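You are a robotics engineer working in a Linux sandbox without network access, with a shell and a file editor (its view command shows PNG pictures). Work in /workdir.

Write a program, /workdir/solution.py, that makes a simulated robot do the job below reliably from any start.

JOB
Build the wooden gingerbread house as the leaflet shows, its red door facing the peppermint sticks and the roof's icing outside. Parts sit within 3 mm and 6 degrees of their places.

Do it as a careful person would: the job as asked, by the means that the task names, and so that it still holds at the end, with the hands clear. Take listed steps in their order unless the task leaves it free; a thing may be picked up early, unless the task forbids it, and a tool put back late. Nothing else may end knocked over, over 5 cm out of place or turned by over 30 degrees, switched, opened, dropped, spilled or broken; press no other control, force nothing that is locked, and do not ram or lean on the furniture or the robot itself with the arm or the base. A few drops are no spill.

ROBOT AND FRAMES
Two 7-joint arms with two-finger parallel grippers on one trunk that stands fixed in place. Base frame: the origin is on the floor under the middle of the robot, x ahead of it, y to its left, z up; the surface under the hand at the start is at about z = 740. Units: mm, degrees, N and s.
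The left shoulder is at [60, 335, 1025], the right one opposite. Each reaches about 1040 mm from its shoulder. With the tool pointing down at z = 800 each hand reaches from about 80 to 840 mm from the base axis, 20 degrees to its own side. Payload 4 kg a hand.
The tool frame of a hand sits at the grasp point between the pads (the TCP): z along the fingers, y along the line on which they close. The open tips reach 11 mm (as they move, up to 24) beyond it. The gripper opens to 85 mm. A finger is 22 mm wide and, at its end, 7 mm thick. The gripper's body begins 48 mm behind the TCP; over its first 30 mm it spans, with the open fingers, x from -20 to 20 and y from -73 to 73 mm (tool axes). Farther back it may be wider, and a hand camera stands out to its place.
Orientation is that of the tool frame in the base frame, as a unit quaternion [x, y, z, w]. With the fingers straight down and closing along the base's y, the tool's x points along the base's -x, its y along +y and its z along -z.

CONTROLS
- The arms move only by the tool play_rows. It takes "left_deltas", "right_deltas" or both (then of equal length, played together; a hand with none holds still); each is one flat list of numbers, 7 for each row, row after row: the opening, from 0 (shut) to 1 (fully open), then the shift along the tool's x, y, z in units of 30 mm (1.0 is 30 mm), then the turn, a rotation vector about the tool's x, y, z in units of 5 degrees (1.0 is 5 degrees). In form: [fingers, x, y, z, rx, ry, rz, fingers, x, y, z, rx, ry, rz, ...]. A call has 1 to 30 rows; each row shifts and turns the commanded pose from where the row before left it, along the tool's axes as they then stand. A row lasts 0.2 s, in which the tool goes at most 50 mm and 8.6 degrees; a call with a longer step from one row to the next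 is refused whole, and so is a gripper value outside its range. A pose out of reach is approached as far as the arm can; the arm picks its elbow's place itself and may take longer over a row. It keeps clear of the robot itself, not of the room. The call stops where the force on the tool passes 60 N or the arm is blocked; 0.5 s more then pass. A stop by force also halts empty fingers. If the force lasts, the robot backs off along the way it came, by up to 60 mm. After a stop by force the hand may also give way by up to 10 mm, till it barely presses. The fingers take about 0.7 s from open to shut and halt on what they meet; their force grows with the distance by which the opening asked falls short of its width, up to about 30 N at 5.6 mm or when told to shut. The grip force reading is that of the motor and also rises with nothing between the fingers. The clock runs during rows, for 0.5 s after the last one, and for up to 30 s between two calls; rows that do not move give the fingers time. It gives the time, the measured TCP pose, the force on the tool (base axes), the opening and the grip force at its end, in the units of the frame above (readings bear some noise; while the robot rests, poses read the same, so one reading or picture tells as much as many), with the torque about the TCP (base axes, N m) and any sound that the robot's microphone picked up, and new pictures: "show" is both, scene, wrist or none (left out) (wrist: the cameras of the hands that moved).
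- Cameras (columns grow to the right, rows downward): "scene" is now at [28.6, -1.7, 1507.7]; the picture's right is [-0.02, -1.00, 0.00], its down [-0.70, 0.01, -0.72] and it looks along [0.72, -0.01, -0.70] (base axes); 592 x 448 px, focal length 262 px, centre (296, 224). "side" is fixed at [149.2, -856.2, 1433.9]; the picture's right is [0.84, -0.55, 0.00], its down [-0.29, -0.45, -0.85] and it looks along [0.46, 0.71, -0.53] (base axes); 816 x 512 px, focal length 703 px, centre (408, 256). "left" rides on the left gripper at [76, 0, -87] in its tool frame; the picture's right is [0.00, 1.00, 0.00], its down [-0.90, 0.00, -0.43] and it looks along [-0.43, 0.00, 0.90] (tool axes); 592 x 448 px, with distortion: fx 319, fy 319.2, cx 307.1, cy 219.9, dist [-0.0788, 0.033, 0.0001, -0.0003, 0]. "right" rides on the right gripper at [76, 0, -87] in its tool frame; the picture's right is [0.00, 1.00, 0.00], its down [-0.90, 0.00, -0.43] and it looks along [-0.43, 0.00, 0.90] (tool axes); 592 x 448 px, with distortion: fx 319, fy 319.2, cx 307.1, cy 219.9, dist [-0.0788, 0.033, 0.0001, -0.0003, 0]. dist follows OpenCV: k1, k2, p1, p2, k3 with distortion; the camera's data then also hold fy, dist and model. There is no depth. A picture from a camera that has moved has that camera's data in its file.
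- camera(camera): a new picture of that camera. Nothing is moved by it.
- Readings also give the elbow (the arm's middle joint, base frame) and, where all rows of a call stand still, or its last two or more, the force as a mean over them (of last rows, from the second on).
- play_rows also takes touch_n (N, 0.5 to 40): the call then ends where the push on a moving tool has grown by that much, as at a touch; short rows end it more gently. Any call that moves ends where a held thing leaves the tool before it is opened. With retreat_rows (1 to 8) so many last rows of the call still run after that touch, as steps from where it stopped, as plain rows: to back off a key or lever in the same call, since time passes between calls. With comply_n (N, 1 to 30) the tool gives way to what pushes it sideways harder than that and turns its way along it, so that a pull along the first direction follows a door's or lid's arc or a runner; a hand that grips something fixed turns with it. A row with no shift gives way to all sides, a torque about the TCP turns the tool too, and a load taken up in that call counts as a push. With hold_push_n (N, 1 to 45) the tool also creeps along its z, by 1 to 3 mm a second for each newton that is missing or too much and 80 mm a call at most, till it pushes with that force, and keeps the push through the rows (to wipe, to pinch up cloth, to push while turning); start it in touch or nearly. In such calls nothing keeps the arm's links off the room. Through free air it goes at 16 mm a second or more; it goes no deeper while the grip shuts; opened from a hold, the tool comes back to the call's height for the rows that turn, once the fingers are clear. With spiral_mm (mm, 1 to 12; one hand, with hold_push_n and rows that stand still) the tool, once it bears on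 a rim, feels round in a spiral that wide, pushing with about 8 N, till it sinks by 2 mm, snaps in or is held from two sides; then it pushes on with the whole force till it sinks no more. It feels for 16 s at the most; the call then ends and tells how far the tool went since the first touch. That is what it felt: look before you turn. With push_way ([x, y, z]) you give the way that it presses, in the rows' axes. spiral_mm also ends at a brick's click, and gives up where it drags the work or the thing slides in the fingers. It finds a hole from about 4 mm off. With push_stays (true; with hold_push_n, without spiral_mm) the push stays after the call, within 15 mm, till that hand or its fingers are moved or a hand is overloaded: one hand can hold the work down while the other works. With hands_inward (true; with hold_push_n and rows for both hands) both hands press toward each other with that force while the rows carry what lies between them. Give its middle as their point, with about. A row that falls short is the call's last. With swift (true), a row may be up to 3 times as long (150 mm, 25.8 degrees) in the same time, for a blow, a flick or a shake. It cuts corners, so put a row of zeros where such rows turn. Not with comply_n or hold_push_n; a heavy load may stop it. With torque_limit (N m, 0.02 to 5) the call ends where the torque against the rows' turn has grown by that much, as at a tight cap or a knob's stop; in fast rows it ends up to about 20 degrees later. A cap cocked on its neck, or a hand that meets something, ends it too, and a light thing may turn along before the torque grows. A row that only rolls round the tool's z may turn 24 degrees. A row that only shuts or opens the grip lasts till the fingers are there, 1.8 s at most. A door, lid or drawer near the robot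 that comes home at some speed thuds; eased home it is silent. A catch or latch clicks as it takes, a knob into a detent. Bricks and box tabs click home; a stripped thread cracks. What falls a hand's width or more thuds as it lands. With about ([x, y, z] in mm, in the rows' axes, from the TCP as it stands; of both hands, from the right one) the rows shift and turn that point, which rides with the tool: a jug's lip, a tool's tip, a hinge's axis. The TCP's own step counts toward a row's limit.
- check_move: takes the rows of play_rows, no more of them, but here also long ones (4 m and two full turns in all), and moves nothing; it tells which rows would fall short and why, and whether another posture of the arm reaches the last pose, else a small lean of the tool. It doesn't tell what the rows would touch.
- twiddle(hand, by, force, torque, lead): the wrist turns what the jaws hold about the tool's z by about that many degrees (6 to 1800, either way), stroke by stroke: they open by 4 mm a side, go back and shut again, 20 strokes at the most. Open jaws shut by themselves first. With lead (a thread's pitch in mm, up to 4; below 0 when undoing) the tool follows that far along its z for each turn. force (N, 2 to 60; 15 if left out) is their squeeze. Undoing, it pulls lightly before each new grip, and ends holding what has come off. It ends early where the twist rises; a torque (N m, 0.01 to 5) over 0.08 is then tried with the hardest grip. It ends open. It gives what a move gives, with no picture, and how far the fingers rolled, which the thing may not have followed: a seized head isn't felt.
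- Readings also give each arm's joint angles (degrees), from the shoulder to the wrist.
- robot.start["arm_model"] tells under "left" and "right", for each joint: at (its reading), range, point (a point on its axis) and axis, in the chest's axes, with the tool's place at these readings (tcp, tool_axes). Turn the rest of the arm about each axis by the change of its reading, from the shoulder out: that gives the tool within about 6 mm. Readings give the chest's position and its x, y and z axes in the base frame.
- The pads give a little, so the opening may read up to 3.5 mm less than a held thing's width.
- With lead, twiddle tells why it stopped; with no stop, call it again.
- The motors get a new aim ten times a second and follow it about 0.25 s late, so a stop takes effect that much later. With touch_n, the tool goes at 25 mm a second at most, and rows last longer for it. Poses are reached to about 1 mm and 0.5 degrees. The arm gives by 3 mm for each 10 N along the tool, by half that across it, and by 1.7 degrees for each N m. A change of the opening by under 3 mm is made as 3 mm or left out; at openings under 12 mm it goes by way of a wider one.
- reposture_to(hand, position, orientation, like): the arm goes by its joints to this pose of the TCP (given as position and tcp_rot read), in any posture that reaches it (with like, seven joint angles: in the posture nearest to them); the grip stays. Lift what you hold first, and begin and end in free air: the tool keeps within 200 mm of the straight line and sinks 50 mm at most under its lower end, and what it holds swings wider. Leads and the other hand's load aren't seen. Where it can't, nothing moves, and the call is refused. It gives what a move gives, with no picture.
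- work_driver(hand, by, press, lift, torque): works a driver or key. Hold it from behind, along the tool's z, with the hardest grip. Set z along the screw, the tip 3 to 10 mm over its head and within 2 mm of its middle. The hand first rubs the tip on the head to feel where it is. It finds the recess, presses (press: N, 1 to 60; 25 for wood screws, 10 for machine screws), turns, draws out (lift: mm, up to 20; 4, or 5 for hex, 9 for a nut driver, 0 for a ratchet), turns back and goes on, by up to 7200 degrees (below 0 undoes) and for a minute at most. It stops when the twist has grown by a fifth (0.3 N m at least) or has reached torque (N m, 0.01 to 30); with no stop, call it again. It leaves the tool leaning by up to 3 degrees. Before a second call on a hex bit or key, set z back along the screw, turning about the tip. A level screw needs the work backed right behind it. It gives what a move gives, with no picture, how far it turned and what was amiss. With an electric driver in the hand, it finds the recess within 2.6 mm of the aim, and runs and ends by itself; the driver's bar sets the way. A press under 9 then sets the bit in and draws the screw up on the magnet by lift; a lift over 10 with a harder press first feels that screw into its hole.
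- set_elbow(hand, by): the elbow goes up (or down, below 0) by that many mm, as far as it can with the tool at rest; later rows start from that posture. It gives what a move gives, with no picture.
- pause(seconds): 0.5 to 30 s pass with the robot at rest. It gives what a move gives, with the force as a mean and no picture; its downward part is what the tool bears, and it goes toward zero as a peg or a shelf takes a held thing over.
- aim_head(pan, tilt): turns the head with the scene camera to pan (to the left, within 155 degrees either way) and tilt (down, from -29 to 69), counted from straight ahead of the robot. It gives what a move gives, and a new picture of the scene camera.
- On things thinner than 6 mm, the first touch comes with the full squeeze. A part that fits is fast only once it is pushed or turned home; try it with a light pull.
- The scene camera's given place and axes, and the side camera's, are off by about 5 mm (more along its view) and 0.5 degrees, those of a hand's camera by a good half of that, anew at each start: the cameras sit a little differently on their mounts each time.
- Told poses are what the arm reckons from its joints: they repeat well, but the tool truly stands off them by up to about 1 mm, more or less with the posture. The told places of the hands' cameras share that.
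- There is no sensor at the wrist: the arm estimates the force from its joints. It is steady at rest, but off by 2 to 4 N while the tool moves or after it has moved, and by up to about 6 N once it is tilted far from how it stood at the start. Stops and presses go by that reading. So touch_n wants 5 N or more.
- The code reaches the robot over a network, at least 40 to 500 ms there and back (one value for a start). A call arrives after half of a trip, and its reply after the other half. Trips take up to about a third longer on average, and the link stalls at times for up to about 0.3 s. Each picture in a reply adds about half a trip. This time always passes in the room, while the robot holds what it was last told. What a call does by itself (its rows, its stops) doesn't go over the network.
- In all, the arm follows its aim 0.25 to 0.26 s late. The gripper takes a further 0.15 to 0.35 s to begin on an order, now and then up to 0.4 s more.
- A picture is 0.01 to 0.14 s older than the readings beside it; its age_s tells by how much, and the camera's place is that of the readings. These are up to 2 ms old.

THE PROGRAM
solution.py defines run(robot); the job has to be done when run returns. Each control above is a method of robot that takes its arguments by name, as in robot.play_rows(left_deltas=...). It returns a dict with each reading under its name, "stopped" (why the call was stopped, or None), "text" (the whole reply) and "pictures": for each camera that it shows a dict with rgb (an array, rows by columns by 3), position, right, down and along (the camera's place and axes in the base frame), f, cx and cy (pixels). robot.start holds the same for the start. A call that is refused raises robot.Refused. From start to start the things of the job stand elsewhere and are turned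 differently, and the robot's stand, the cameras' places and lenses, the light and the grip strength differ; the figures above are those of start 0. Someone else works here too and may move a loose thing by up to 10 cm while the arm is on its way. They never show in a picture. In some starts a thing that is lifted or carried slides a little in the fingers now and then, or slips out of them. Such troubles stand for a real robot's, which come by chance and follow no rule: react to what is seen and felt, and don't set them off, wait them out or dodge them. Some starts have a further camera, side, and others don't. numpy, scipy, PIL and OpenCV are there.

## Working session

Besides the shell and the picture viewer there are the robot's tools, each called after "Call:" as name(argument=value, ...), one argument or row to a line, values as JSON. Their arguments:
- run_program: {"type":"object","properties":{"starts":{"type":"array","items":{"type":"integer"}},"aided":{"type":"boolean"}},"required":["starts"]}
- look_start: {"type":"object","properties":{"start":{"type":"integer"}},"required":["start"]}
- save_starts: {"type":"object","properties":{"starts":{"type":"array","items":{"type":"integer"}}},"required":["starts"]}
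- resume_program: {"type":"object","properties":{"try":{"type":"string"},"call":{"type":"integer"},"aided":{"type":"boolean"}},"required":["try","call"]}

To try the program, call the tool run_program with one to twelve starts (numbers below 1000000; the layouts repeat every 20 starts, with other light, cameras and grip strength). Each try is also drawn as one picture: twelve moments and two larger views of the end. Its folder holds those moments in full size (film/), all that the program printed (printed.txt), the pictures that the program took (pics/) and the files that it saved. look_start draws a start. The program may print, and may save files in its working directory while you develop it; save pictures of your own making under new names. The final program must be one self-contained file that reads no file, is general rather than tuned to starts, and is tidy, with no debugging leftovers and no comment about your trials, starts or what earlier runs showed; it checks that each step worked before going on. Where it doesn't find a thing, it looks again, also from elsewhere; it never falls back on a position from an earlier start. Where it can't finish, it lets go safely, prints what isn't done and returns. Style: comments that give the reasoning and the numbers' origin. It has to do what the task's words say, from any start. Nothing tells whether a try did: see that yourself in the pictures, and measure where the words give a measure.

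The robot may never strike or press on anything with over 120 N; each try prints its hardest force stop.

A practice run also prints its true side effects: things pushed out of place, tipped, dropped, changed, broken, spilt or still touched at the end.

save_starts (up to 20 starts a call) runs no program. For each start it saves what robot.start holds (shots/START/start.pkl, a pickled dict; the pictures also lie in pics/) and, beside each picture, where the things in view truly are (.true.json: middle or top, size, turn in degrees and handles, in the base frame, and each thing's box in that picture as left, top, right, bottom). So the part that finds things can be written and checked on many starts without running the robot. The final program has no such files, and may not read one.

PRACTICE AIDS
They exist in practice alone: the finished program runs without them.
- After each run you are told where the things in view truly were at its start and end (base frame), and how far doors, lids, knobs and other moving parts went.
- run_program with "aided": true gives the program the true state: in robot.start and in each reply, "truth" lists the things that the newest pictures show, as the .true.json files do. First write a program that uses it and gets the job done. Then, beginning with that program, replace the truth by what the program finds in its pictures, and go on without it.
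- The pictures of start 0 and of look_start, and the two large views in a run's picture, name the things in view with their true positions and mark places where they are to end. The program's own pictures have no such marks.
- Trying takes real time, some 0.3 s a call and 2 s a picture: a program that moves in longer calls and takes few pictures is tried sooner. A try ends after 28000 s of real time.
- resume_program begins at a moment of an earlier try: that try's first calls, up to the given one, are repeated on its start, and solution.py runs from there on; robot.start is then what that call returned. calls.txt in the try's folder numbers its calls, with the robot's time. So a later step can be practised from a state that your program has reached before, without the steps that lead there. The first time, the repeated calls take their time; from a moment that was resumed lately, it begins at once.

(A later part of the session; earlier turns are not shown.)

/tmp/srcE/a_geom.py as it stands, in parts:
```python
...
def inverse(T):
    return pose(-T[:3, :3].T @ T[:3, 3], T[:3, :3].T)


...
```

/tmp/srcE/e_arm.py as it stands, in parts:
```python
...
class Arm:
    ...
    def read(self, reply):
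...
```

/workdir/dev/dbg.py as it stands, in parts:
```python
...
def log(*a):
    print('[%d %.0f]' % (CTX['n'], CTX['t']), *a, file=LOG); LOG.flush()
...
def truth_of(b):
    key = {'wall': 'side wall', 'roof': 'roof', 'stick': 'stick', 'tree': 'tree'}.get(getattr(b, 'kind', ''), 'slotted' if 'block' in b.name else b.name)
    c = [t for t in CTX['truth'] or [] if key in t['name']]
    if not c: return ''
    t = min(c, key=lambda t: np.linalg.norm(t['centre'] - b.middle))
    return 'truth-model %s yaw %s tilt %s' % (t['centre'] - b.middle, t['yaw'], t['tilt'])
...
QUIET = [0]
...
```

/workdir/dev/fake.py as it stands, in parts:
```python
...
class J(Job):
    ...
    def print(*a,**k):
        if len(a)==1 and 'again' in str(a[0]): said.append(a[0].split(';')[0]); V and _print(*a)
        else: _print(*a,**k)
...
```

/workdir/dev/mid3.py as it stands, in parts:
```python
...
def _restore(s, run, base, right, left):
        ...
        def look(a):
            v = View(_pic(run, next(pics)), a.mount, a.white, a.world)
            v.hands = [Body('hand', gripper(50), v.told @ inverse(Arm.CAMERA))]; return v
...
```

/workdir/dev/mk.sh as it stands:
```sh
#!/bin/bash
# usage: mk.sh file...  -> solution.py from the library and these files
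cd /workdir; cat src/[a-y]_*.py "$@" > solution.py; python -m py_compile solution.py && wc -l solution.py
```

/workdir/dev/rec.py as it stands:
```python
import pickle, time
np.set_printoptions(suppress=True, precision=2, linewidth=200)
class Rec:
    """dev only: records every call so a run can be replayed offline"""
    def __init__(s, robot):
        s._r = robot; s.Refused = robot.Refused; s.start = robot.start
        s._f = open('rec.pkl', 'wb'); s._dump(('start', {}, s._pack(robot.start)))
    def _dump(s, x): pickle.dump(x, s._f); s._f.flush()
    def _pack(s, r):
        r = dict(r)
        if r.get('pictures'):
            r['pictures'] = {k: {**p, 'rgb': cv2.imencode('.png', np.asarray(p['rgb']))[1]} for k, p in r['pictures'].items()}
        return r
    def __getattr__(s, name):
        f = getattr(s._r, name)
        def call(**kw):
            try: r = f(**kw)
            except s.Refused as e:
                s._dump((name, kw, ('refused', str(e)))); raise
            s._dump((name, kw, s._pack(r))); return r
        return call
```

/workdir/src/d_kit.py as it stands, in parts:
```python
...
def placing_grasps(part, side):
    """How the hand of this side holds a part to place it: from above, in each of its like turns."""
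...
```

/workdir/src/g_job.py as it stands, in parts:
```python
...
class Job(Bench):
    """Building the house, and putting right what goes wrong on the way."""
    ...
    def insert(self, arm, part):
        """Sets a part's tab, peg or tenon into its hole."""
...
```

Call:
run_program(
  starts=[220,221,222,223,224,225,226,227,228,229],
)

```text
start 220: the program ran to its end; ended at 1032 s after 674 calls; force stops 0; side effects: none; picture: runs/062_start220/film.png
truly, at the start (base frame, mm): door gable middle [562.0, 250.0, 825.0], turned -90.0 degrees; window gable middle [614.0, 250.0, 825.0], turned -90.0 degrees; side wall panel middle [514.0, 250.0, 799.0], turned -90.0 degrees; side wall panel middle [464.0, 250.0, 799.0], turned -90.0 degrees; roof panel middle [617.0, -250.0, 801.0], turned -90.0 degrees; roof panel middle [567.0, -250.0, 801.0], turned -90.0 degrees; chimney middle [504.0, -250.0, 792.0], turned -90.0 degrees; fir tree middle [409.0, 290.0, 802.0], turned -90.0 degrees; fir tree middle [409.0, 210.0, 802.0], turned -90.0 degrees; peppermint stick middle [464.0, -195.0, 790.0], turned -90.0 degrees; peppermint stick middle [464.0, -305.0, 790.0], turned -90.0 degrees; red gumdrop middle [409.0, -305.0, 777.0], turned -90.0 degrees; yellow gumdrop middle [409.0, -195.0, 777.0], turned -90.0 degrees; green gumdrop middle [409.0, -250.0, 777.0], turned -90.0 degrees; slotted block middle [509.0, -250.0, 763.0], turned -90.0 degrees; snow base middle [499.0, 0.0, 764.0], turned -90.0 degrees
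truly, at the end (base frame, mm): door gable middle [483.0, 1.0, 827.0], turned -90.0 degrees; window gable middle [574.0, 0.0, 827.0], turned -90.0 degrees; side wall panel middle [528.0, -49.0, 801.0], turned 180.0 degrees; side wall panel middle [529.0, 51.0, 801.0], turned 180.0 degrees; roof panel middle [529.0, 33.0, 865.0], turned 180.0 degrees; roof panel middle [529.0, -32.0, 865.0], turned 0.0 degrees; chimney middle [528.0, 1.0, 902.0], turned -90.0 degrees; fir tree middle [477.0, -97.0, 804.0], turned -90.0 degrees; fir tree middle [478.0, 99.0, 804.0], turned -90.0 degrees; peppermint stick middle [452.0, 33.0, 792.0], turned 87.0 degrees; peppermint stick middle [452.0, -31.0, 792.0], turned 0.0 degrees; red gumdrop middle [424.0, 82.0, 779.0], turned -30.0 degrees; yellow gumdrop middle [419.0, 2.0, 779.0], turned -1.0 degrees; green gumdrop middle [423.0, -79.0, 779.0], turned 47.0 degrees; slotted block middle [509.0, 250.0, 763.0], turned -90.0 degrees; slotted block middle [509.0, -250.0, 763.0], turned -90.0 degrees
the left stick does not go into its hole; trying again
the left stick has moved in the fingers; trying again
the left stick slipped out of the fingers; trying again
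the green gumdrop slipped out of the fingers; trying again
The house is built.

start 221: the program ran to its end; ended at 759 s after 441 calls; force stops 0; side effects: none; picture: runs/062_start221/film.png
truly, at the start (base frame, mm): door gable middle [462.0, 250.0, 825.0], turned -90.0 degrees; window gable middle [514.0, 250.0, 825.0], turned -90.0 degrees; side wall panel middle [414.0, 250.0, 799.0], turned -90.0 degrees; side wall panel middle [364.0, 250.0, 799.0], turned -90.0 degrees; roof panel middle [517.0, -250.0, 801.0], turned -90.0 degrees; roof panel middle [467.0, -250.0, 801.0], turned -90.0 degrees; chimney middle [404.0, -250.0, 792.0], turned -90.0 degrees; fir tree middle [309.0, 290.0, 802.0], turned -90.0 degrees; fir tree middle [309.0, 210.0, 802.0], turned -90.0 degrees; peppermint stick middle [364.0, -195.0, 790.0], turned -90.0 degrees; peppermint stick middle [364.0, -305.0, 790.0], turned -90.0 degrees; red gumdrop middle [309.0, -305.0, 777.0], turned -90.0 degrees; yellow gumdrop middle [309.0, -195.0, 777.0], turned -90.0 degrees; green gumdrop middle [309.0, -250.0, 777.0], turned -90.0 degrees; slotted block middle [409.0, -250.0, 763.0], turned -90.0 degrees; slotted block middle [409.0, 250.0, 763.0], turned -90.0 degrees
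truly, at the end (base frame, mm): door gable middle [382.0, 0.0, 827.0], turned -90.0 degrees; window gable middle [474.0, 0.0, 827.0], turned -90.0 degrees; side wall panel middle [429.0, -50.0, 801.0], turned 180.0 degrees; side wall panel middle [429.0, 50.0, 801.0], turned -180.0 degrees; roof panel middle [429.0, 33.0, 865.0], turned 180.0 degrees; roof panel middle [428.0, -33.0, 865.0], turned 0.0 degrees; chimney middle [429.0, 0.0, 902.0], turned -90.0 degrees; fir tree middle [377.0, -98.0, 804.0], turned -90.0 degrees; fir tree middle [377.0, 98.0, 804.0], turned -90.0 degrees; peppermint stick middle [352.0, 32.0, 792.0], turned 0.0 degrees; peppermint stick middle [352.0, -32.0, 792.0], turned 0.0 degrees; red gumdrop middle [323.0, 80.0, 779.0], turned -30.0 degrees; yellow gumdrop middle [319.0, 0.0, 779.0], turned -1.0 degrees; green gumdrop middle [323.0, -80.0, 779.0], turned 15.0 degrees; slotted block middle [409.0, 250.0, 763.0], turned -90.0 degrees; slotted block middle [409.0, -250.0, 763.0], turned -90.0 degrees
The house is built.

start 222: the program ran to its end; ended at 576 s after 426 calls; force stops 0; side effects: none; picture: runs/062_start222/film.png
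truly, at the start (base frame, mm): door gable middle [462.0, 200.0, 825.0], turned -90.0 degrees; window gable middle [514.0, 200.0, 825.0], turned -90.0 degrees; side wall panel middle [414.0, 200.0, 799.0], turned -90.0 degrees; side wall panel middle [364.0, 200.0, 799.0], turned -90.0 degrees; roof panel middle [517.0, -300.0, 801.0], turned -90.0 degrees; roof panel middle [467.0, -300.0, 801.0], turned -90.0 degrees; chimney middle [404.0, -300.0, 792.0], turned -90.0 degrees; fir tree middle [309.0, 240.0, 802.0], turned -90.0 degrees; fir tree middle [309.0, 160.0, 802.0], turned -90.0 degrees; peppermint stick middle [364.0, -245.0, 790.0], turned -90.0 degrees; peppermint stick middle [364.0, -355.0, 790.0], turned -90.0 degrees; red gumdrop middle [309.0, -355.0, 777.0], turned -90.0 degrees; yellow gumdrop middle [309.0, -245.0, 777.0], turned -90.0 degrees; green gumdrop middle [309.0, -300.0, 777.0], turned -90.0 degrees; slotted block middle [409.0, -300.0, 763.0], turned -90.0 degrees; slotted block middle [409.0, 200.0, 763.0], turned -90.0 degrees
truly, at the end (base frame, mm): door gable middle [383.0, -50.0, 827.0], turned -90.0 degrees; window gable middle [475.0, -50.0, 827.0], turned -90.0 degrees; side wall panel middle [429.0, -100.0, 801.0], turned -180.0 degrees; side wall panel middle [429.0, 0.0, 801.0], turned 180.0 degrees; roof panel middle [429.0, -17.0, 865.0], turned 180.0 degrees; roof panel middle [428.0, -83.0, 865.0], turned 0.0 degrees; chimney middle [429.0, -50.0, 902.0], turned -90.0 degrees; fir tree middle [377.0, -148.0, 804.0], turned -90.0 degrees; fir tree middle [377.0, 48.0, 804.0], turned -90.0 degrees; peppermint stick middle [352.0, -18.0, 792.0], turned 0.0 degrees; peppermint stick middle [352.0, -82.0, 792.0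], turned 0.0 degrees; red gumdrop middle [323.0, 30.0, 779.0], turned -31.0 degrees; yellow gumdrop middle [319.0, -50.0, 779.0], turned 0.0 degrees; green gumdrop middle [323.0, -130.0, 779.0], turned 14.0 degrees; slotted block middle [408.0, -300.0, 763.0], turned -90.0 degrees; slotted block middle [409.0, 200.0, 763.0], turned -90.0 degrees
The house is built.

start 223: the program ran to its end; ended at 695 s after 473 calls; force stops 0; side effects: none; picture: runs/062_start223/film.png
truly, at the start (base frame, mm): door gable middle [512.0, 350.0, 825.0], turned -90.0 degrees; window gable middle [564.0, 350.0, 825.0], turned -90.0 degrees; side wall panel middle [464.0, 350.0, 799.0], turned -90.0 degrees; side wall panel middle [414.0, 350.0, 799.0], turned -90.0 degrees; roof panel middle [567.0, -150.0, 801.0], turned -90.0 degrees; roof panel middle [517.0, -150.0, 801.0], turned -90.0 degrees; chimney middle [454.0, -150.0, 792.0], turned -90.0 degrees; fir tree middle [359.0, 390.0, 802.0], turned -90.0 degrees; fir tree middle [359.0, 310.0, 802.0], turned -90.0 degrees; peppermint stick middle [414.0, -95.0, 790.0], turned -90.0 degrees; peppermint stick middle [414.0, -205.0, 790.0], turned -90.0 degrees; red gumdrop middle [359.0, -205.0, 777.0], turned -90.0 degrees; yellow gumdrop middle [359.0, -95.0, 777.0], turned -90.0 degrees; green gumdrop middle [359.0, -150.0, 777.0], turned -90.0 degrees; slotted block middle [459.0, -150.0, 763.0], turned -90.0 degrees; slotted block middle [459.0, 350.0, 763.0], turned -90.0 degrees
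truly, at the end (base frame, mm): door gable middle [432.0, 101.0, 827.0], turned -90.0 degrees; window gable middle [524.0, 100.0, 827.0], turned -90.0 degrees; side wall panel middle [479.0, 50.0, 801.0], turned 180.0 degrees; side wall panel middle [479.0, 150.0, 801.0], turned -180.0 degrees; roof panel middle [480.0, 133.0, 865.0], turned 180.0 degrees; roof panel middle [479.0, 67.0, 865.0], turned 0.0 degrees; chimney middle [479.0, 100.0, 902.0], turned -90.0 degrees; fir tree middle [427.0, 2.0, 804.0], turned -90.0 degrees; fir tree middle [427.0, 199.0, 804.0], turned -90.0 degrees; peppermint stick middle [402.0, 132.0, 792.0], turned 0.0 degrees; peppermint stick middle [402.0, 68.0, 792.0], turned 0.0 degrees; red gumdrop middle [373.0, 181.0, 779.0], turned -30.0 degrees; yellow gumdrop middle [369.0, 100.0, 779.0], turned 0.0 degrees; green gumdrop middle [373.0, 20.0, 779.0], turned 15.0 degrees; slotted block middle [459.0, 350.0, 763.0], turned -90.0 degrees; slotted block middle [459.0, -150.0, 763.0], turned -90.0 degrees
The house is built.

start 224: the program ran to its end; ended at 617 s after 426 calls; force stops 0; side effects: none; picture: runs/062_start224/film.png
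truly, at the start (base frame, mm): door gable middle [462.0, 250.0, 825.0], turned -90.0 degrees; window gable middle [514.0, 250.0, 825.0], turned -90.0 degrees; side wall panel middle [414.0, 250.0, 799.0], turned -90.0 degrees; side wall panel middle [364.0, 250.0, 799.0], turned -90.0 degrees; roof panel middle [517.0, -250.0, 801.0], turned -90.0 degrees; roof panel middle [467.0, -250.0, 801.0], turned -90.0 degrees; chimney middle [404.0, -250.0, 792.0], turned -90.0 degrees; fir tree middle [309.0, 290.0, 802.0], turned -90.0 degrees; fir tree middle [309.0, 210.0, 802.0], turned -90.0 degrees; peppermint stick middle [364.0, -195.0, 790.0], turned -90.0 degrees; peppermint stick middle [364.0, -305.0, 790.0], turned -90.0 degrees; red gumdrop middle [309.0, -305.0, 777.0], turned -90.0 degrees; yellow gumdrop middle [309.0, -195.0, 777.0], turned -90.0 degrees; green gumdrop middle [309.0, -250.0, 777.0], turned -90.0 degrees; slotted block middle [409.0, 250.0, 763.0], turned -90.0 degrees; slotted block middle [409.0, -250.0, 763.0], turned -90.0 degrees
truly, at the end (base frame, mm): door gable middle [382.0, 0.0, 827.0], turned -90.0 degrees; window gable middle [474.0, 0.0, 827.0], turned -90.0 degrees; side wall panel middle [429.0, -50.0, 801.0], turned -180.0 degrees; side wall panel middle [429.0, 50.0, 801.0], turned -180.0 degrees; roof panel middle [429.0, 33.0, 865.0], turned 180.0 degrees; roof panel middle [429.0, -33.0, 865.0], turned 0.0 degrees; chimney middle [430.0, 0.0, 902.0], turned -90.0 degrees; fir tree middle [377.0, -98.0, 804.0], turned -90.0 degrees; fir tree middle [377.0, 98.0, 804.0], turned -90.0 degrees; peppermint stick middle [352.0, 32.0, 792.0], turned 0.0 degrees; peppermint stick middle [352.0, -32.0, 792.0], turned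 0.0 degrees; red gumdrop middle [323.0, 80.0, 779.0], turned -30.0 degrees; yellow gumdrop middle [319.0, 0.0, 779.0], turned 0.0 degrees; green gumdrop middle [323.0, -79.0, 779.0], turned 15.0 degrees; slotted block middle [409.0, 250.0, 763.0], turned -90.0 degrees; slotted block middle [409.0, -250.0, 763.0], turned -90.0 degrees
The house is built.

start 225: the program ran to its end; ended at 665 s after 416 calls; force stops 0; side effects: none; picture: runs/062_start225/film.png
truly, at the start (base frame, mm): door gable middle [512.0, 300.0, 825.0], turned -90.0 degrees; window gable middle [564.0, 300.0, 825.0], turned -90.0 degrees; side wall panel middle [464.0, 300.0, 799.0], turned -90.0 degrees; side wall panel middle [414.0, 300.0, 799.0], turned -90.0 degrees; roof panel middle [567.0, -200.0, 801.0], turned -90.0 degrees; roof panel middle [517.0, -200.0, 801.0], turned -90.0 degrees; chimney middle [454.0, -200.0, 792.0], turned -90.0 degrees; fir tree middle [359.0, 340.0, 802.0], turned -90.0 degrees; fir tree middle [359.0, 260.0, 802.0], turned -90.0 degrees; peppermint stick middle [414.0, -145.0, 790.0], turned -90.0 degrees; peppermint stick middle [414.0, -255.0, 790.0], turned -90.0 degrees; red gumdrop middle [359.0, -255.0, 777.0], turned -90.0 degrees; yellow gumdrop middle [359.0, -145.0, 777.0], turned -90.0 degrees; green gumdrop middle [359.0, -200.0, 777.0], turned -90.0 degrees; slotted block middle [459.0, -200.0, 763.0], turned -90.0 degrees; slotted block middle [459.0, 300.0, 763.0], turned -90.0 degrees
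truly, at the end (base frame, mm): door gable middle [432.0, 50.0, 827.0], turned -90.0 degrees; window gable middle [524.0, 51.0, 827.0], turned -90.0 degrees; side wall panel middle [479.0, 0.0, 801.0], turned 180.0 degrees; side wall panel middle [479.0, 100.0, 801.0], turned 180.0 degrees; roof panel middle [480.0, 83.0, 865.0], turned -180.0 degrees; roof panel middle [480.0, 18.0, 865.0], turned 0.0 degrees; chimney middle [479.0, 50.0, 902.0], turned -90.0 degrees; fir tree middle [427.0, -48.0, 804.0], turned -90.0 degrees; fir tree middle [427.0, 148.0, 804.0], turned -90.0 degrees; peppermint stick middle [402.0, 83.0, 792.0], turned 0.0 degrees; peppermint stick middle [402.0, 18.0, 792.0], turned 0.0 degrees; red gumdrop middle [373.0, 131.0, 779.0], turned -30.0 degrees; yellow gumdrop middle [369.0, 50.0, 779.0], turned 0.0 degrees; green gumdrop middle [373.0, -30.0, 779.0], turned 15.0 degrees; slotted block middle [459.0, 300.0, 763.0], turned -90.0 degrees; slotted block middle [459.0, -200.0, 763.0], turned -90.0 degrees
The house is built.

start 226: the program ran to its end; ended at 598 s after 432 calls; force stops 0; side effects: none; picture: runs/062_start226/film.png
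truly, at the start (base frame, mm): door gable middle [512.0, 300.0, 825.0], turned -90.0 degrees; window gable middle [564.0, 300.0, 825.0], turned -90.0 degrees; side wall panel middle [464.0, 300.0, 799.0], turned -90.0 degrees; side wall panel middle [414.0, 300.0, 799.0], turned -90.0 degrees; roof panel middle [567.0, -200.0, 801.0], turned -90.0 degrees; roof panel middle [517.0, -200.0, 801.0], turned -90.0 degrees; chimney middle [454.0, -200.0, 792.0], turned -90.0 degrees; fir tree middle [359.0, 340.0, 802.0], turned -90.0 degrees; fir tree middle [359.0, 260.0, 802.0], turned -90.0 degrees; peppermint stick middle [414.0, -145.0, 790.0], turned -90.0 degrees; peppermint stick middle [414.0, -255.0, 790.0], turned -90.0 degrees; red gumdrop middle [359.0, -255.0, 777.0], turned -90.0 degrees; yellow gumdrop middle [359.0, -145.0, 777.0], turned -90.0 degrees; green gumdrop middle [359.0, -200.0, 777.0], turned -90.0 degrees; slotted block middle [459.0, 300.0, 763.0], turned -90.0 degrees; snow base middle [449.0, 50.0, 764.0], turned -90.0 degrees
truly, at the end (base frame, mm): door gable middle [432.0, 50.0, 827.0], turned -90.0 degrees; window gable middle [524.0, 50.0, 827.0], turned -90.0 degrees; side wall panel middle [479.0, 0.0, 801.0], turned 180.0 degrees; side wall panel middle [479.0, 100.0, 801.0], turned 180.0 degrees; roof panel middle [479.0, 83.0, 865.0], turned 180.0 degrees; roof panel middle [479.0, 17.0, 865.0], turned 0.0 degrees; chimney middle [479.0, 50.0, 902.0], turned -90.0 degrees; fir tree middle [427.0, -48.0, 804.0], turned -90.0 degrees; fir tree middle [427.0, 148.0, 804.0], turned -90.0 degrees; peppermint stick middle [402.0, 82.0, 792.0], turned -1.0 degrees; peppermint stick middle [402.0, 18.0, 792.0], turned 0.0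 degrees; red gumdrop middle [373.0, 130.0, 779.0], turned -30.0 degrees; yellow gumdrop middle [369.0, 50.0, 779.0], turned 0.0 degrees; green gumdrop middle [373.0, -30.0, 779.0], turned 15.0 degrees; slotted block middle [458.0, 300.0, 763.0], turned -90.0 degrees; slotted block middle [459.0, -200.0, 763.0], turned -90.0 degrees
The house is built.

start 227: the program ran to its end; ended at 726 s after 449 calls; force stops 0; side effects: none; picture: runs/062_start227/film.png
truly, at the start (base frame, mm): door gable middle [512.0, 350.0, 825.0], turned -90.0 degrees; window gable middle [564.0, 350.0, 825.0], turned -90.0 degrees; side wall panel middle [464.0, 350.0, 799.0], turned -90.0 degrees; side wall panel middle [414.0, 350.0, 799.0], turned -90.0 degrees; roof panel middle [567.0, -150.0, 801.0], turned -90.0 degrees; roof panel middle [517.0, -150.0, 801.0], turned -90.0 degrees; chimney middle [454.0, -150.0, 792.0], turned -90.0 degrees; fir tree middle [359.0, 390.0, 802.0], turned -90.0 degrees; fir tree middle [359.0, 310.0, 802.0], turned -90.0 degrees; peppermint stick middle [414.0, -95.0, 790.0], turned -90.0 degrees; peppermint stick middle [414.0, -205.0, 790.0], turned -90.0 degrees; red gumdrop middle [359.0, -205.0, 777.0], turned -90.0 degrees; yellow gumdrop middle [359.0, -95.0, 777.0], turned -90.0 degrees; green gumdrop middle [359.0, -150.0, 777.0], turned -90.0 degrees; slotted block middle [459.0, 350.0, 763.0], turned -90.0 degrees; slotted block middle [459.0, -150.0, 763.0], turned -90.0 degrees
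truly, at the end (base frame, mm): door gable middle [432.0, 100.0, 827.0], turned -90.0 degrees; window gable middle [525.0, 100.0, 827.0], turned -90.0 degrees; side wall panel middle [479.0, 50.0, 801.0], turned 180.0 degrees; side wall panel middle [479.0, 150.0, 801.0], turned -180.0 degrees; roof panel middle [480.0, 133.0, 865.0], turned -180.0 degrees; roof panel middle [479.0, 67.0, 865.0], turned 0.0 degrees; chimney middle [480.0, 100.0, 902.0], turned -90.0 degrees; fir tree middle [427.0, 2.0, 804.0], turned -90.0 degrees; fir tree middle [427.0, 198.0, 804.0], turned -90.0 degrees; peppermint stick middle [402.0, 132.0, 792.0], turned 21.0 degrees; peppermint stick middle [402.0, 68.0, 792.0], turned 0.0 degrees; red gumdrop middle [373.0, 180.0, 779.0], turned -30.0 degrees; yellow gumdrop middle [369.0, 100.0, 779.0], turned 1.0 degrees; green gumdrop middle [373.0, 20.0, 779.0], turned 15.0 degrees; slotted block middle [459.0, 350.0, 763.0], turned -90.0 degrees; slotted block middle [459.0, -150.0, 763.0], turned -90.0 degrees
The house is built.

start 228: the program ran to its end; ended at 614 s after 441 calls; force stops 0; side effects: none; picture: runs/062_start228/film.png
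truly, at the start (base frame, mm): door gable middle [512.0, 250.0, 825.0], turned -90.0 degrees; window gable middle [564.0, 250.0, 825.0], turned -90.0 degrees; side wall panel middle [464.0, 250.0, 799.0], turned -90.0 degrees; side wall panel middle [414.0, 250.0, 799.0], turned -90.0 degrees; roof panel middle [567.0, -250.0, 801.0], turned -90.0 degrees; roof panel middle [517.0, -250.0, 801.0], turned -90.0 degrees; chimney middle [454.0, -250.0, 792.0], turned -90.0 degrees; fir tree middle [359.0, 290.0, 802.0], turned -90.0 degrees; fir tree middle [359.0, 210.0, 802.0], turned -90.0 degrees; peppermint stick middle [414.0, -195.0, 790.0], turned -90.0 degrees; peppermint stick middle [414.0, -305.0, 790.0], turned -90.0 degrees; red gumdrop middle [359.0, -305.0, 777.0], turned -90.0 degrees; yellow gumdrop middle [359.0, -195.0, 777.0], turned -90.0 degrees; green gumdrop middle [359.0, -250.0, 777.0], turned -90.0 degrees; slotted block middle [459.0, 250.0, 763.0], turned -90.0 degrees; slotted block middle [459.0, -250.0, 763.0], turned -90.0 degrees
truly, at the end (base frame, mm): door gable middle [432.0, 0.0, 827.0], turned -90.0 degrees; window gable middle [524.0, 0.0, 827.0], turned -90.0 degrees; side wall panel middle [479.0, -50.0, 801.0], turned -180.0 degrees; side wall panel middle [479.0, 50.0, 801.0], turned 180.0 degrees; roof panel middle [479.0, 33.0, 865.0], turned -180.0 degrees; roof panel middle [478.0, -33.0, 865.0], turned 0.0 degrees; chimney middle [479.0, 0.0, 902.0], turned -90.0 degrees; fir tree middle [427.0, -98.0, 804.0], turned -90.0 degrees; fir tree middle [427.0, 98.0, 804.0], turned -90.0 degrees; peppermint stick middle [402.0, 32.0, 792.0], turned 0.0 degrees; peppermint stick middle [402.0, -32.0, 792.0], turned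 0.0 degrees; red gumdrop middle [373.0, 80.0, 779.0], turned -30.0 degrees; yellow gumdrop middle [369.0, 0.0, 779.0], turned 0.0 degrees; green gumdrop middle [373.0, -80.0, 779.0], turned 15.0 degrees; slotted block middle [459.0, 250.0, 763.0], turned -90.0 degrees; slotted block middle [459.0, -250.0, 763.0], turned -90.0 degrees
The house is built.

start 229: the program ran to its end; ended at 573 s after 416 calls; force stops 0; side effects: none; picture: runs/062_start229/film.png
truly, at the start (base frame, mm): door gable middle [512.0, 200.0, 825.0], turned -90.0 degrees; window gable middle [564.0, 200.0, 825.0], turned -90.0 degrees; side wall panel middle [464.0, 200.0, 799.0], turned -90.0 degrees; side wall panel middle [414.0, 200.0, 799.0], turned -90.0 degrees; roof panel middle [567.0, -300.0, 801.0], turned -90.0 degrees; roof panel middle [517.0, -300.0, 801.0], turned -90.0 degrees; chimney middle [454.0, -300.0, 792.0], turned -90.0 degrees; fir tree middle [359.0, 240.0, 802.0], turned -90.0 degrees; fir tree middle [359.0, 160.0, 802.0], turned -90.0 degrees; peppermint stick middle [414.0, -245.0, 790.0], turned -90.0 degrees; peppermint stick middle [414.0, -355.0, 790.0], turned -90.0 degrees; red gumdrop middle [359.0, -355.0, 777.0], turned -90.0 degrees; yellow gumdrop middle [359.0, -245.0, 777.0], turned -90.0 degrees; green gumdrop middle [359.0, -300.0, 777.0], turned -90.0 degrees; slotted block middle [459.0, 200.0, 763.0], turned -90.0 degrees; slotted block middle [459.0, -300.0, 763.0], turned -90.0 degrees
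truly, at the end (base frame, mm): door gable middle [432.0, -50.0, 827.0], turned -90.0 degrees; window gable middle [524.0, -50.0, 827.0], turned -90.0 degrees; side wall panel middle [479.0, -100.0, 801.0], turned -180.0 degrees; side wall panel middle [479.0, 0.0, 801.0], turned -180.0 degrees; roof panel middle [480.0, -17.0, 865.0], turned 180.0 degrees; roof panel middle [479.0, -83.0, 865.0], turned 0.0 degrees; chimney middle [479.0, -50.0, 902.0], turned -90.0 degrees; fir tree middle [427.0, -148.0, 804.0], turned -90.0 degrees; fir tree middle [427.0, 48.0, 804.0], turned -90.0 degrees; peppermint stick middle [402.0, -18.0, 792.0], turned 0.0 degrees; peppermint stick middle [402.0, -82.0, 792.0], turned 0.0 degrees; red gumdrop middle [373.0, 30.0, 779.0], turned -30.0 degrees; yellow gumdrop middle [369.0, -50.0, 779.0], turned 1.0 degrees; green gumdrop middle [373.0, -130.0, 779.0], turned 15.0 degrees; slotted block middle [459.0, -300.0, 763.0], turned -90.0 degrees; slotted block middle [459.0, 200.0, 763.0], turned -90.0 degrees
The house is built.
```

```bash
cd /workdir; awk '{printf "%s:%s ", $1, substr($4,1,4)} END{print ""}' <(sed -n 205,330p runs/062_start220/calls.txt); ls runs/062_start220/pics | grep png | tr '\n' ' ' | sed 's/.png//g' | cut -c1-1400; cat dev/pm.py
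```

```text
205:play 206:play 207:play 208:play 209:play 210:play 211:paus 212:came 213:chec 214:play 215:paus 216:came 217:chec 218:play 219:paus 220:came 221:chec 222:play 223:paus 224:came 225:chec 226:play 227:paus 228:came 229:play 230:play 231:play 232:play 233:play 234:chec 235:play 236:paus 237:came 238:play 239:play 240:paus 241:came 242:play 243:play 244:play 245:play 246:paus 247:came 248:chec 249:play 250:paus 251:came 252:play 253:play 254:play 255:play 256:play 257:chec 258:play 259:paus 260:came 261:play 262:play 263:paus 264:came 265:play 266:play 267:play 268:play 269:play 270:play 271:play 272:play 273:play 274:play 275:play 276:play 277:play 278:play 279:play 280:play 281:play 282:play 283:play 284:play 285:play 286:play 287:play 288:play 289:play 290:play 291:play 292:play 293:play 294:play 295:play 296:play 297:play 298:play 299:play 300:play 301:play 302:play 303:play 304:play 305:play 306:play 307:play 308:play 309:play 310:play 311:play 312:play 313:play 314:play 315:chec 316:chec 317:chec 318:chec 319:chec 320:play 321:play 322:chec 323:play 324:paus 325:came 326:paus 327:came 328:play 329:chec 330:play 
000_left 000_right 000_scene 000_side 013_right 018_right 023_right 028_right 036_left 041_left 046_left 051_left 056_left 067_left 071_left 079_left 084_left 095_left 099_left 107_left 111_left 122_left 126_left 133_left 138_left 142_left 147_left 151_left 156_left 166_left 170_left 177_left 181_left 186_left 190_left 197_right 207_right 210_right 220_right 224_right 234_right 237_right 247_right 252_right 256_right 260_right 265_right 274_right 278_right 285_right 289_right 299_right 303_right 368_right 370_left 383_right 385_left 388_left 398_right 400_left 410_left 414_left 418_left 422_left 426_left 431_left 435_left 439_left 443_left 448_left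 463_left 465_right 468_right 477_left 479_right 487_right 491_right 497_right 501_right 505_right 509_right 513_right 523_right 527_right 533_right 539_left 549_left 553_left 559_left 563_left 574_left 578_left 590_left 597_right 608_right 612_right 621_right 625_right 634_right 638_right 645_right 649_right 660_right 664_right 668_right 673_right 677_right 681_right 685_right 689_right 693_right 697_right 707_right 711_right 717_right 721_right 725_right 729_right 
"""python dev/pm.py RUN out.png cols n1 n2 ... : montage of a run's pictures"""
import glob,cv2,numpy as np,sys
run,out,cols=sys.argv[1],sys.argv[2],int(sys.argv[3]); w=1420//cols; h=int(w*448/592); ims=[]
for n in sys.argv[4:]:
    f=sorted(glob.glob('/workdir/runs/%s/pics/%03d_*.png'%(run,int(n))))[0]
    im=cv2.resize(cv2.imread(f),(w,h),interpolation=cv2.INTER_AREA); cv2.putText(im,f.split('/')[-1][:-4],(4,16),0,0.55,(255,255,255),2); ims.append(im)
while len(ims)%cols: ims.append(ims[0]*0)
cv2.imwrite(out,np.vstack([np.hstack(ims[i:i+cols]) for i in range(0,len(ims),cols)]))
```

View /workdir/runs/062_start220/film.png

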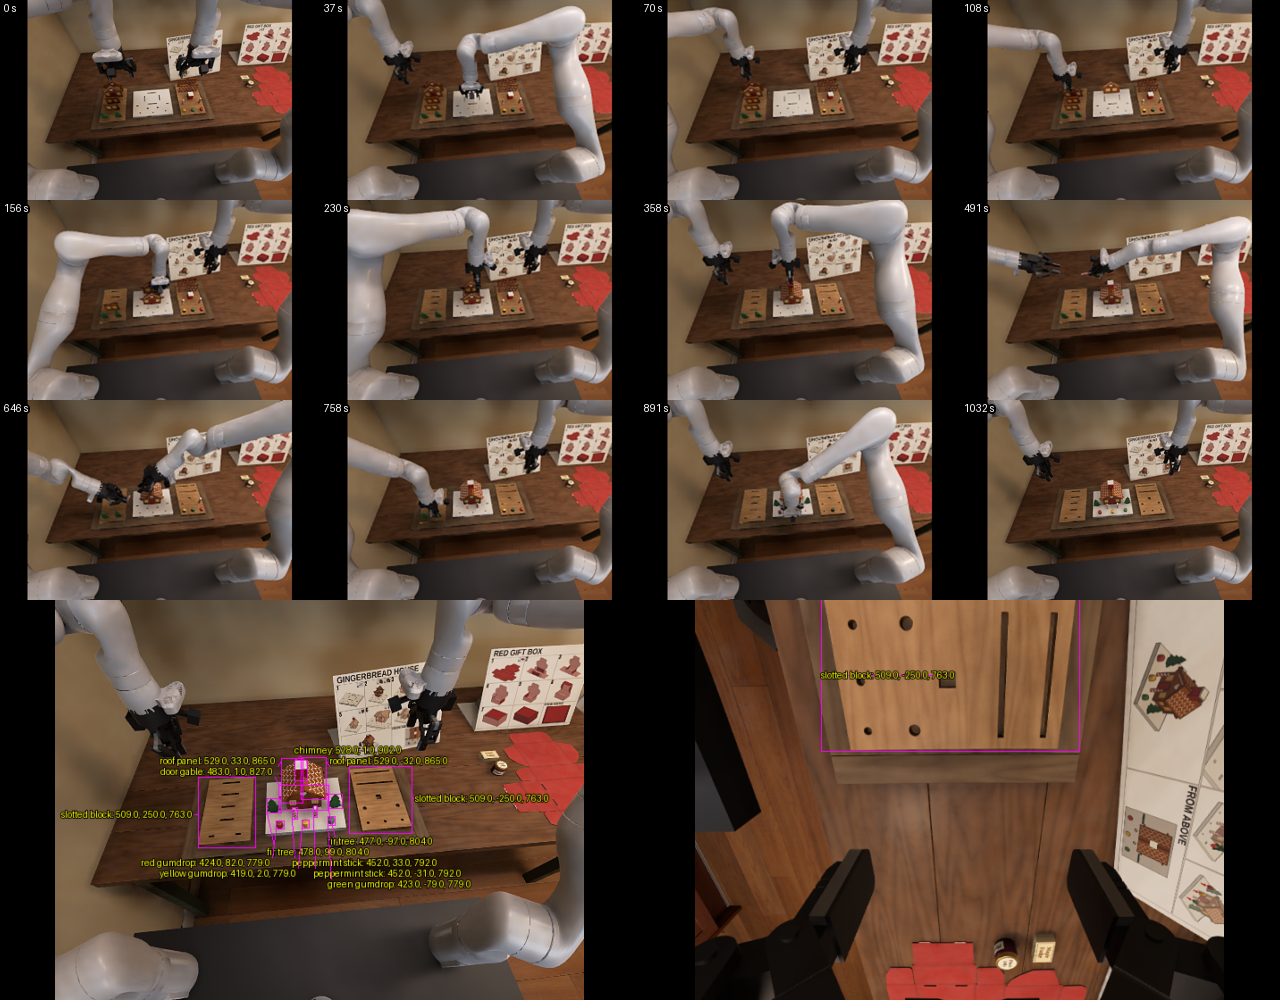

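```bash
cd /workdir; python dev/pm.py 062_start220 v/m.png 3 289 299 303 368 370 383
```

```text
(no output)
```

View /workdir/v/m.png

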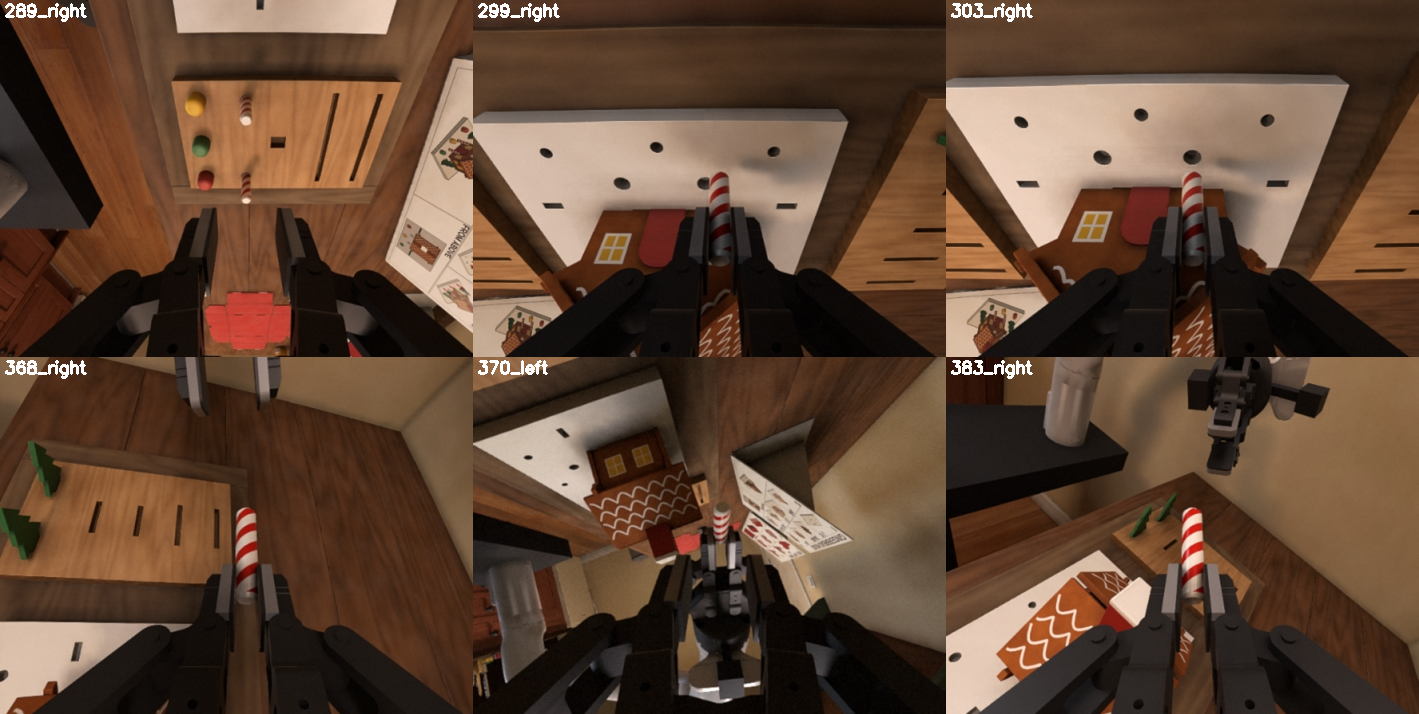

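```bash
cd /workdir; cat > dev/mid4.py <<'EOF'

# ======== dev only
exec(open('/workdir/dev/mid3.py').read().split('def _prepare')[0])
def run(robot):
    s = Job(robot)
    QUIET[0] += 1
    _restore(s, '062_start220', (499, 0, 774), (13, 18, 23, 28), (36, 41, 46, 51))
    QUIET[0] -= 1
    for p in s.kit.parts[:7]: p.parent, p.local, p.state = s.kit.base, p.place, 'placed'
    p, arm = s.kit.parts[7], s.right
    g = placing_grasps(p, -1)[0]
    p.parent, p.local, p.state = arm.hand, inverse(g.pose), 'held'
    arm.load, arm.grasp, arm.opening = p, g, 0
    s.look(arm); log('HELD', truth_of(p))
    try:
        s.insert(arm, p)
    except Trouble as e:
        print(e)
    s.look(arm); log('HELD', truth_of(p))
EOF
dev/mk.sh dev/rec.py dev/dbg.py dev/mid4.py
```

```text
2300 solution.py
```

Call:
resume_program(
  try="062_start220",
  call=258,
  aided=true,
)

```text
start 220: the program ran to its end; ended at 437 s after 42 calls; force stops 0; side effects: none; picture: runs/063_start220/film.png
truly, at the start (base frame, mm): door gable middle [562.0, 250.0, 825.0], turned -90.0 degrees; window gable middle [614.0, 250.0, 825.0], turned -90.0 degrees; side wall panel middle [514.0, 250.0, 799.0], turned -90.0 degrees; side wall panel middle [464.0, 250.0, 799.0], turned -90.0 degrees; roof panel middle [617.0, -250.0, 801.0], turned -90.0 degrees; roof panel middle [567.0, -250.0, 801.0], turned -90.0 degrees; chimney middle [504.0, -250.0, 792.0], turned -90.0 degrees; fir tree middle [409.0, 290.0, 802.0], turned -90.0 degrees; fir tree middle [409.0, 210.0, 802.0], turned -90.0 degrees; peppermint stick middle [464.0, -195.0, 790.0], turned -90.0 degrees; peppermint stick middle [464.0, -305.0, 790.0], turned -90.0 degrees; red gumdrop middle [409.0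, -305.0, 777.0], turned -90.0 degrees; yellow gumdrop middle [409.0, -195.0, 777.0], turned -90.0 degrees; green gumdrop middle [409.0, -250.0, 777.0], turned -90.0 degrees; slotted block middle [509.0, -250.0, 763.0], turned -90.0 degrees; snow base middle [499.0, 0.0, 764.0], turned -90.0 degrees
truly, at the end (base frame, mm): door gable middle [483.0, 0.0, 827.0], turned -90.0 degrees; window gable middle [574.0, 0.0, 827.0], turned -90.0 degrees; side wall panel middle [529.0, -50.0, 801.0], turned -180.0 degrees; side wall panel middle [529.0, 50.0, 801.0], turned 180.0 degrees; roof panel middle [529.0, 33.0, 865.0], turned 180.0 degrees; roof panel middle [529.0, -33.0, 865.0], turned 0.0 degrees; chimney middle [528.0, 0.0, 902.0], turned -90.0 degrees; fir tree middle [409.0, 290.0, 802.0], turned -90.0 degrees; fir tree middle [409.0, 210.0, 802.0], turned -90.0 degrees; peppermint stick middle [452.0, 33.0, 792.0], turned 8.0 degrees; peppermint stick middle [464.0, -305.0, 790.0], turned -90.0 degrees; red gumdrop middle [409.0, -305.0, 777.0], turned -90.0 degrees; yellow gumdrop middle [409.0, -195.0, 777.0], turned -90.0 degrees; green gumdrop middle [409.0, -250.0, 777.0], turned -90.0 degrees; snow base middle [499.0, 0.0, 764.0], turned -90.0 degrees; oak pastry board middle [509.0, 0.0, 747.0], turned -90.0 degrees
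```

```bash
cd /workdir; cp keep/solution_062.py solution.py; grep -v "move right [ 8]  *at" runs/063_start220/log.txt | cut -c1-170 | sed 's/ q \[.*//' | head -50
```

```text
[0 382] calibrate right
[0 382] MOUNT right [-0.13 -3.13 -0.1  -0.14 -0.16  0.14] base [499.51  -1.25 773.79   0.01  -0.01  -0.29] worst 1.5 [200. 200. 200.]
[0 382] calibrate left
[0 382] MOUNT left [-0.44  1.22  0.98 -0.23 -0.02 -0.04] base [499.07   0.48 773.95   0.    -0.02   0.25] worst 2.0 [200. 200. 200.]
[2 384] HELD truth-model [-0.85  1.51  1.34] yaw 0.0 tilt 0
[2 384] insert right left stick
[6 386]    fit snow base match 1.00 n 481 [-0.17 -0.25 -0.11 -0.   -0.    0.  ] truth-model [-0.35  1.49 -0.68] yaw -90.0 tilt 0
[8 389] look_at_load right
[10 390]    fit left stick match 0.72 n 156 [ 0.16  0.1  -0.04  0.03 -0.09 -0.04] truth-model [-0.71  1.28  0.91] yaw 0.0 tilt 1
[10 390]    fit left stick match 0.74 n 155 [ 0.21  0.12 -0.04  0.08 -0.25 -0.04] truth-model [-0.71  1.28  0.89] yaw 0.0 tilt 1
[10 390]    fit left stick match 0.75 n 160 [ 0.08  0.19 -3.86  0.12 -0.24 -0.02] truth-model [-0.85  1.23  1.07] yaw 0.0 tilt 1
[10 390]    fit left stick match 0.23 n 155 [ 0.2  -0.23  3.03  0.07  1.94 -0.04] truth-model [ 0.28  1.57 12.1 ] yaw 0.0 tilt 1
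[10 390]    fit left stick match 0.54 n 153 [ 0.05  0.05  2.05  0.01 -0.12 -0.01] truth-model [-0.85  1.25 14.99] yaw 0.0 tilt 1
[10 390]    fit left stick match 0.55 n 154 [-0.02  0.05 -1.76  0.03 -0.34 -0.01] truth-model [-1.06  1.25 15.16] yaw 0.0 tilt 1
[10 390]    fit snow base match 1.00 n 486 [ 0.18 -0.2   0.15 -0.   -0.   -0.  ] truth-model [-0.53  1.7  -0.83] yaw -90.0 tilt 0
[10 390]   -> look_at_load -0.0448851394543226
[12 394]    move right 8 TOUCH at [446.65  30.73 831.81] err [ 0.59  0.26 13.71] 0.27 w 11.6
[15 399]    move right 8 TOUCH at [446.55  30.83 832.01] err [ 0.49  0.36 13.91] 0.14 w 11.6
[18 403]    move right 8 TOUCH at [447.75  30.33 831.81] err [-0.11 -0.13 13.71] 0.44 w 11.6
[21 407]    move right 8 TOUCH at [446.95  31.43 831.61] err [-0.02 -0.59 13.51] 0.44 w 12.0
[24 412]    move right 8 TOUCH at [444.95  31.63 831.71] err [-0.22 -0.4  13.61] 0.27 w 12.0
[27 416]    move right 8 TOUCH at [445.05  30.63 831.61] err [ 0.79  0.15 13.51] 0.44 w 12.0
[30 421]    move right 8 TOUCH at [446.05  29.23 831.71] err [ 0.89  0.32 13.61] 0.41 w 12.0
[33 426]    move right 8 TOUCH at [447.25  29.83 831.61] err [ 0.29  0.92 13.51] 0.30 w 12.0
[35 428]    move right 8 TOUCH at [449.85  30.83 843.41] err [0.39 0.38 5.31] 0.36 w 12.0
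[38 433]    move right 8 TOUCH at [445.65  30.83 831.21] err [-0.41  0.36 13.11] 0.47 w 12.0
[42 437] HELD truth-model [-0.68  2.46  0.42] yaw 8.0 tilt 0
```

```bash
cd /workdir; awk 'NR>=264&&NR<=315{if(p)printf "%s:%.1f ", $1, $2-p; p=$2}END{print ""}' runs/062_start220/calls.txt; echo; sed -n '/call\|^[0-9]/p' runs/063_start220/calls.txt | tail -34 | awk '{if(p)printf "%s:%.1f ", $1, $2-p; p=$2}END{print ""}'
```

```text
265:2.0 266:1.7 267:1.2 268:1.5 269:1.7 270:1.3 271:1.5 272:1.8 273:1.3 274:1.4 275:1.8 276:1.3 277:1.5 278:1.8 279:1.2 280:1.3 281:1.9 282:1.2 283:1.5 284:1.9 285:1.2 286:1.5 287:1.8 288:1.3 289:1.5 290:1.8 291:1.3 292:1.5 293:1.7 294:1.3 295:1.5 296:1.7 297:1.3 298:1.7 299:1.2 300:2.1 301:1.3 302:2.1 303:1.3 304:2.1 305:1.3 306:1.9 307:1.4 308:2.1 309:1.3 310:2.1 311:1.3 312:2.1 313:1.3 314:1.9 315:1.3 

268:0.2 269:2.0 270:1.8 271:1.3 272:1.2 273:1.8 274:1.3 275:1.3 276:1.8 277:1.2 278:1.3 279:1.7 280:1.4 281:1.3 282:1.8 283:1.2 284:1.3 285:1.9 286:1.3 287:1.3 288:2.0 289:1.3 290:1.3 291:2.0 292:1.2 293:1.5 294:1.3 295:1.9 296:1.8 297:1.3 298:1.4 299:1.2 300:0.2 
```

```bash
cd /workdir; for v in 022 036; do echo == $v; grep -n -A12 "def feel" keep/solution_$v.py | cut -c1-135; done; grep -n -A3 "^def unit" src/a_geom.py; grep -n -A8 "^def stick\|^def gumdrop" src/b_models.py
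```

```text
== 022
1843:        def feel(aside):
1844-            """Lowers the part till it touches; gives how far above home it is if it never slid."""
1845-            start = min(arm.at[2, 3] - tool(0)[2, 3], depth + 10)
1846-            if not arm.move(tool(start + 1, aside), tool(depth + 4, aside), step=4, touch=8):
1847-                arm.move(tool(depth + 2, aside), tool(-4 - max(slid, 0), aside), step=3, touch=8)
1848-            return arm.at[2, 3] - tool(0)[2, 3] + slid
1849-
1850-        # Chamfers lead it in from 1.2 mm off, so the tries lie 1.8 mm apart. If it has slid down the
1851-        # fingers, home feels like the rim; then the touches on the true rim tell the two apart.
1852-        tries = [(0, 0), (0, 0), *circle(0, 0, 1.8, 6), *circle(0, 0, 3.4, 10), (0, 0)]
1853-        touches = []
1854-        while tries:
1855-            aside = tries.pop(0)
== 036
1862:        def feel(aside):
1863-            """Lowers the part till it touches; gives how far above home it is if it never slid."""
1864-            start = min(arm.at[2, 3] - tool(0)[2, 3], depth + 10)
1865-            if not arm.move(tool(start + 1, aside), tool(depth + 4, aside), step=4, touch=8):
1866-                arm.move(tool(depth + 2, aside), tool(-4 - max(slid, 0), aside), step=3, touch=8)
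1867-            return arm.at[2, 3] - tool(0)[2, 3] + slid
1868-
1869-        # Chamfers lead it in from 1.2 mm off, so the tries lie 1.8 mm apart. If it has slid down the
1870-        # fingers, home feels like the rim; then the touches on the true rim tell the two apart.
1871-        tries = [(0, 0), (0, 0), *circle(0, 0, 1.8, 6), *circle(0, 0, 3.4, 10), (0, 0)]
1872-        touches = []
1873-        while tries:
1874-            aside = tries.pop(0)
29:def unit(v):
30-    return v / np.maximum(np.linalg.norm(v, axis=-1, keepdims=True), 1e-9)
31-
32-
249:def stick():
250-    return Shape([turned('icing', (5, -TAB), (6, 1 - TAB), (6, 46.5), (5, 47.5))],
251-                 [Stripes(radius=6, low=-10, high=44, period=14, width=6.3, start=11.7)], spacing=1)
252-
253-
254:def gumdrop(colour):
255-    return Shape([turned('oak', (3, -11.5), (4, -10.5), (4, 0)),
256-                  turned(colour, (11, 0), (10.4, 14), (9, 18.6), (5.5, 20.5))], spacing=1)
257-
258-
259-def slot(x, y, length_x, length_y):
260-    return rectangle(x - length_x / 2, x + length_x / 2, y - length_y / 2, y + length_y / 2)
261-
262-
```

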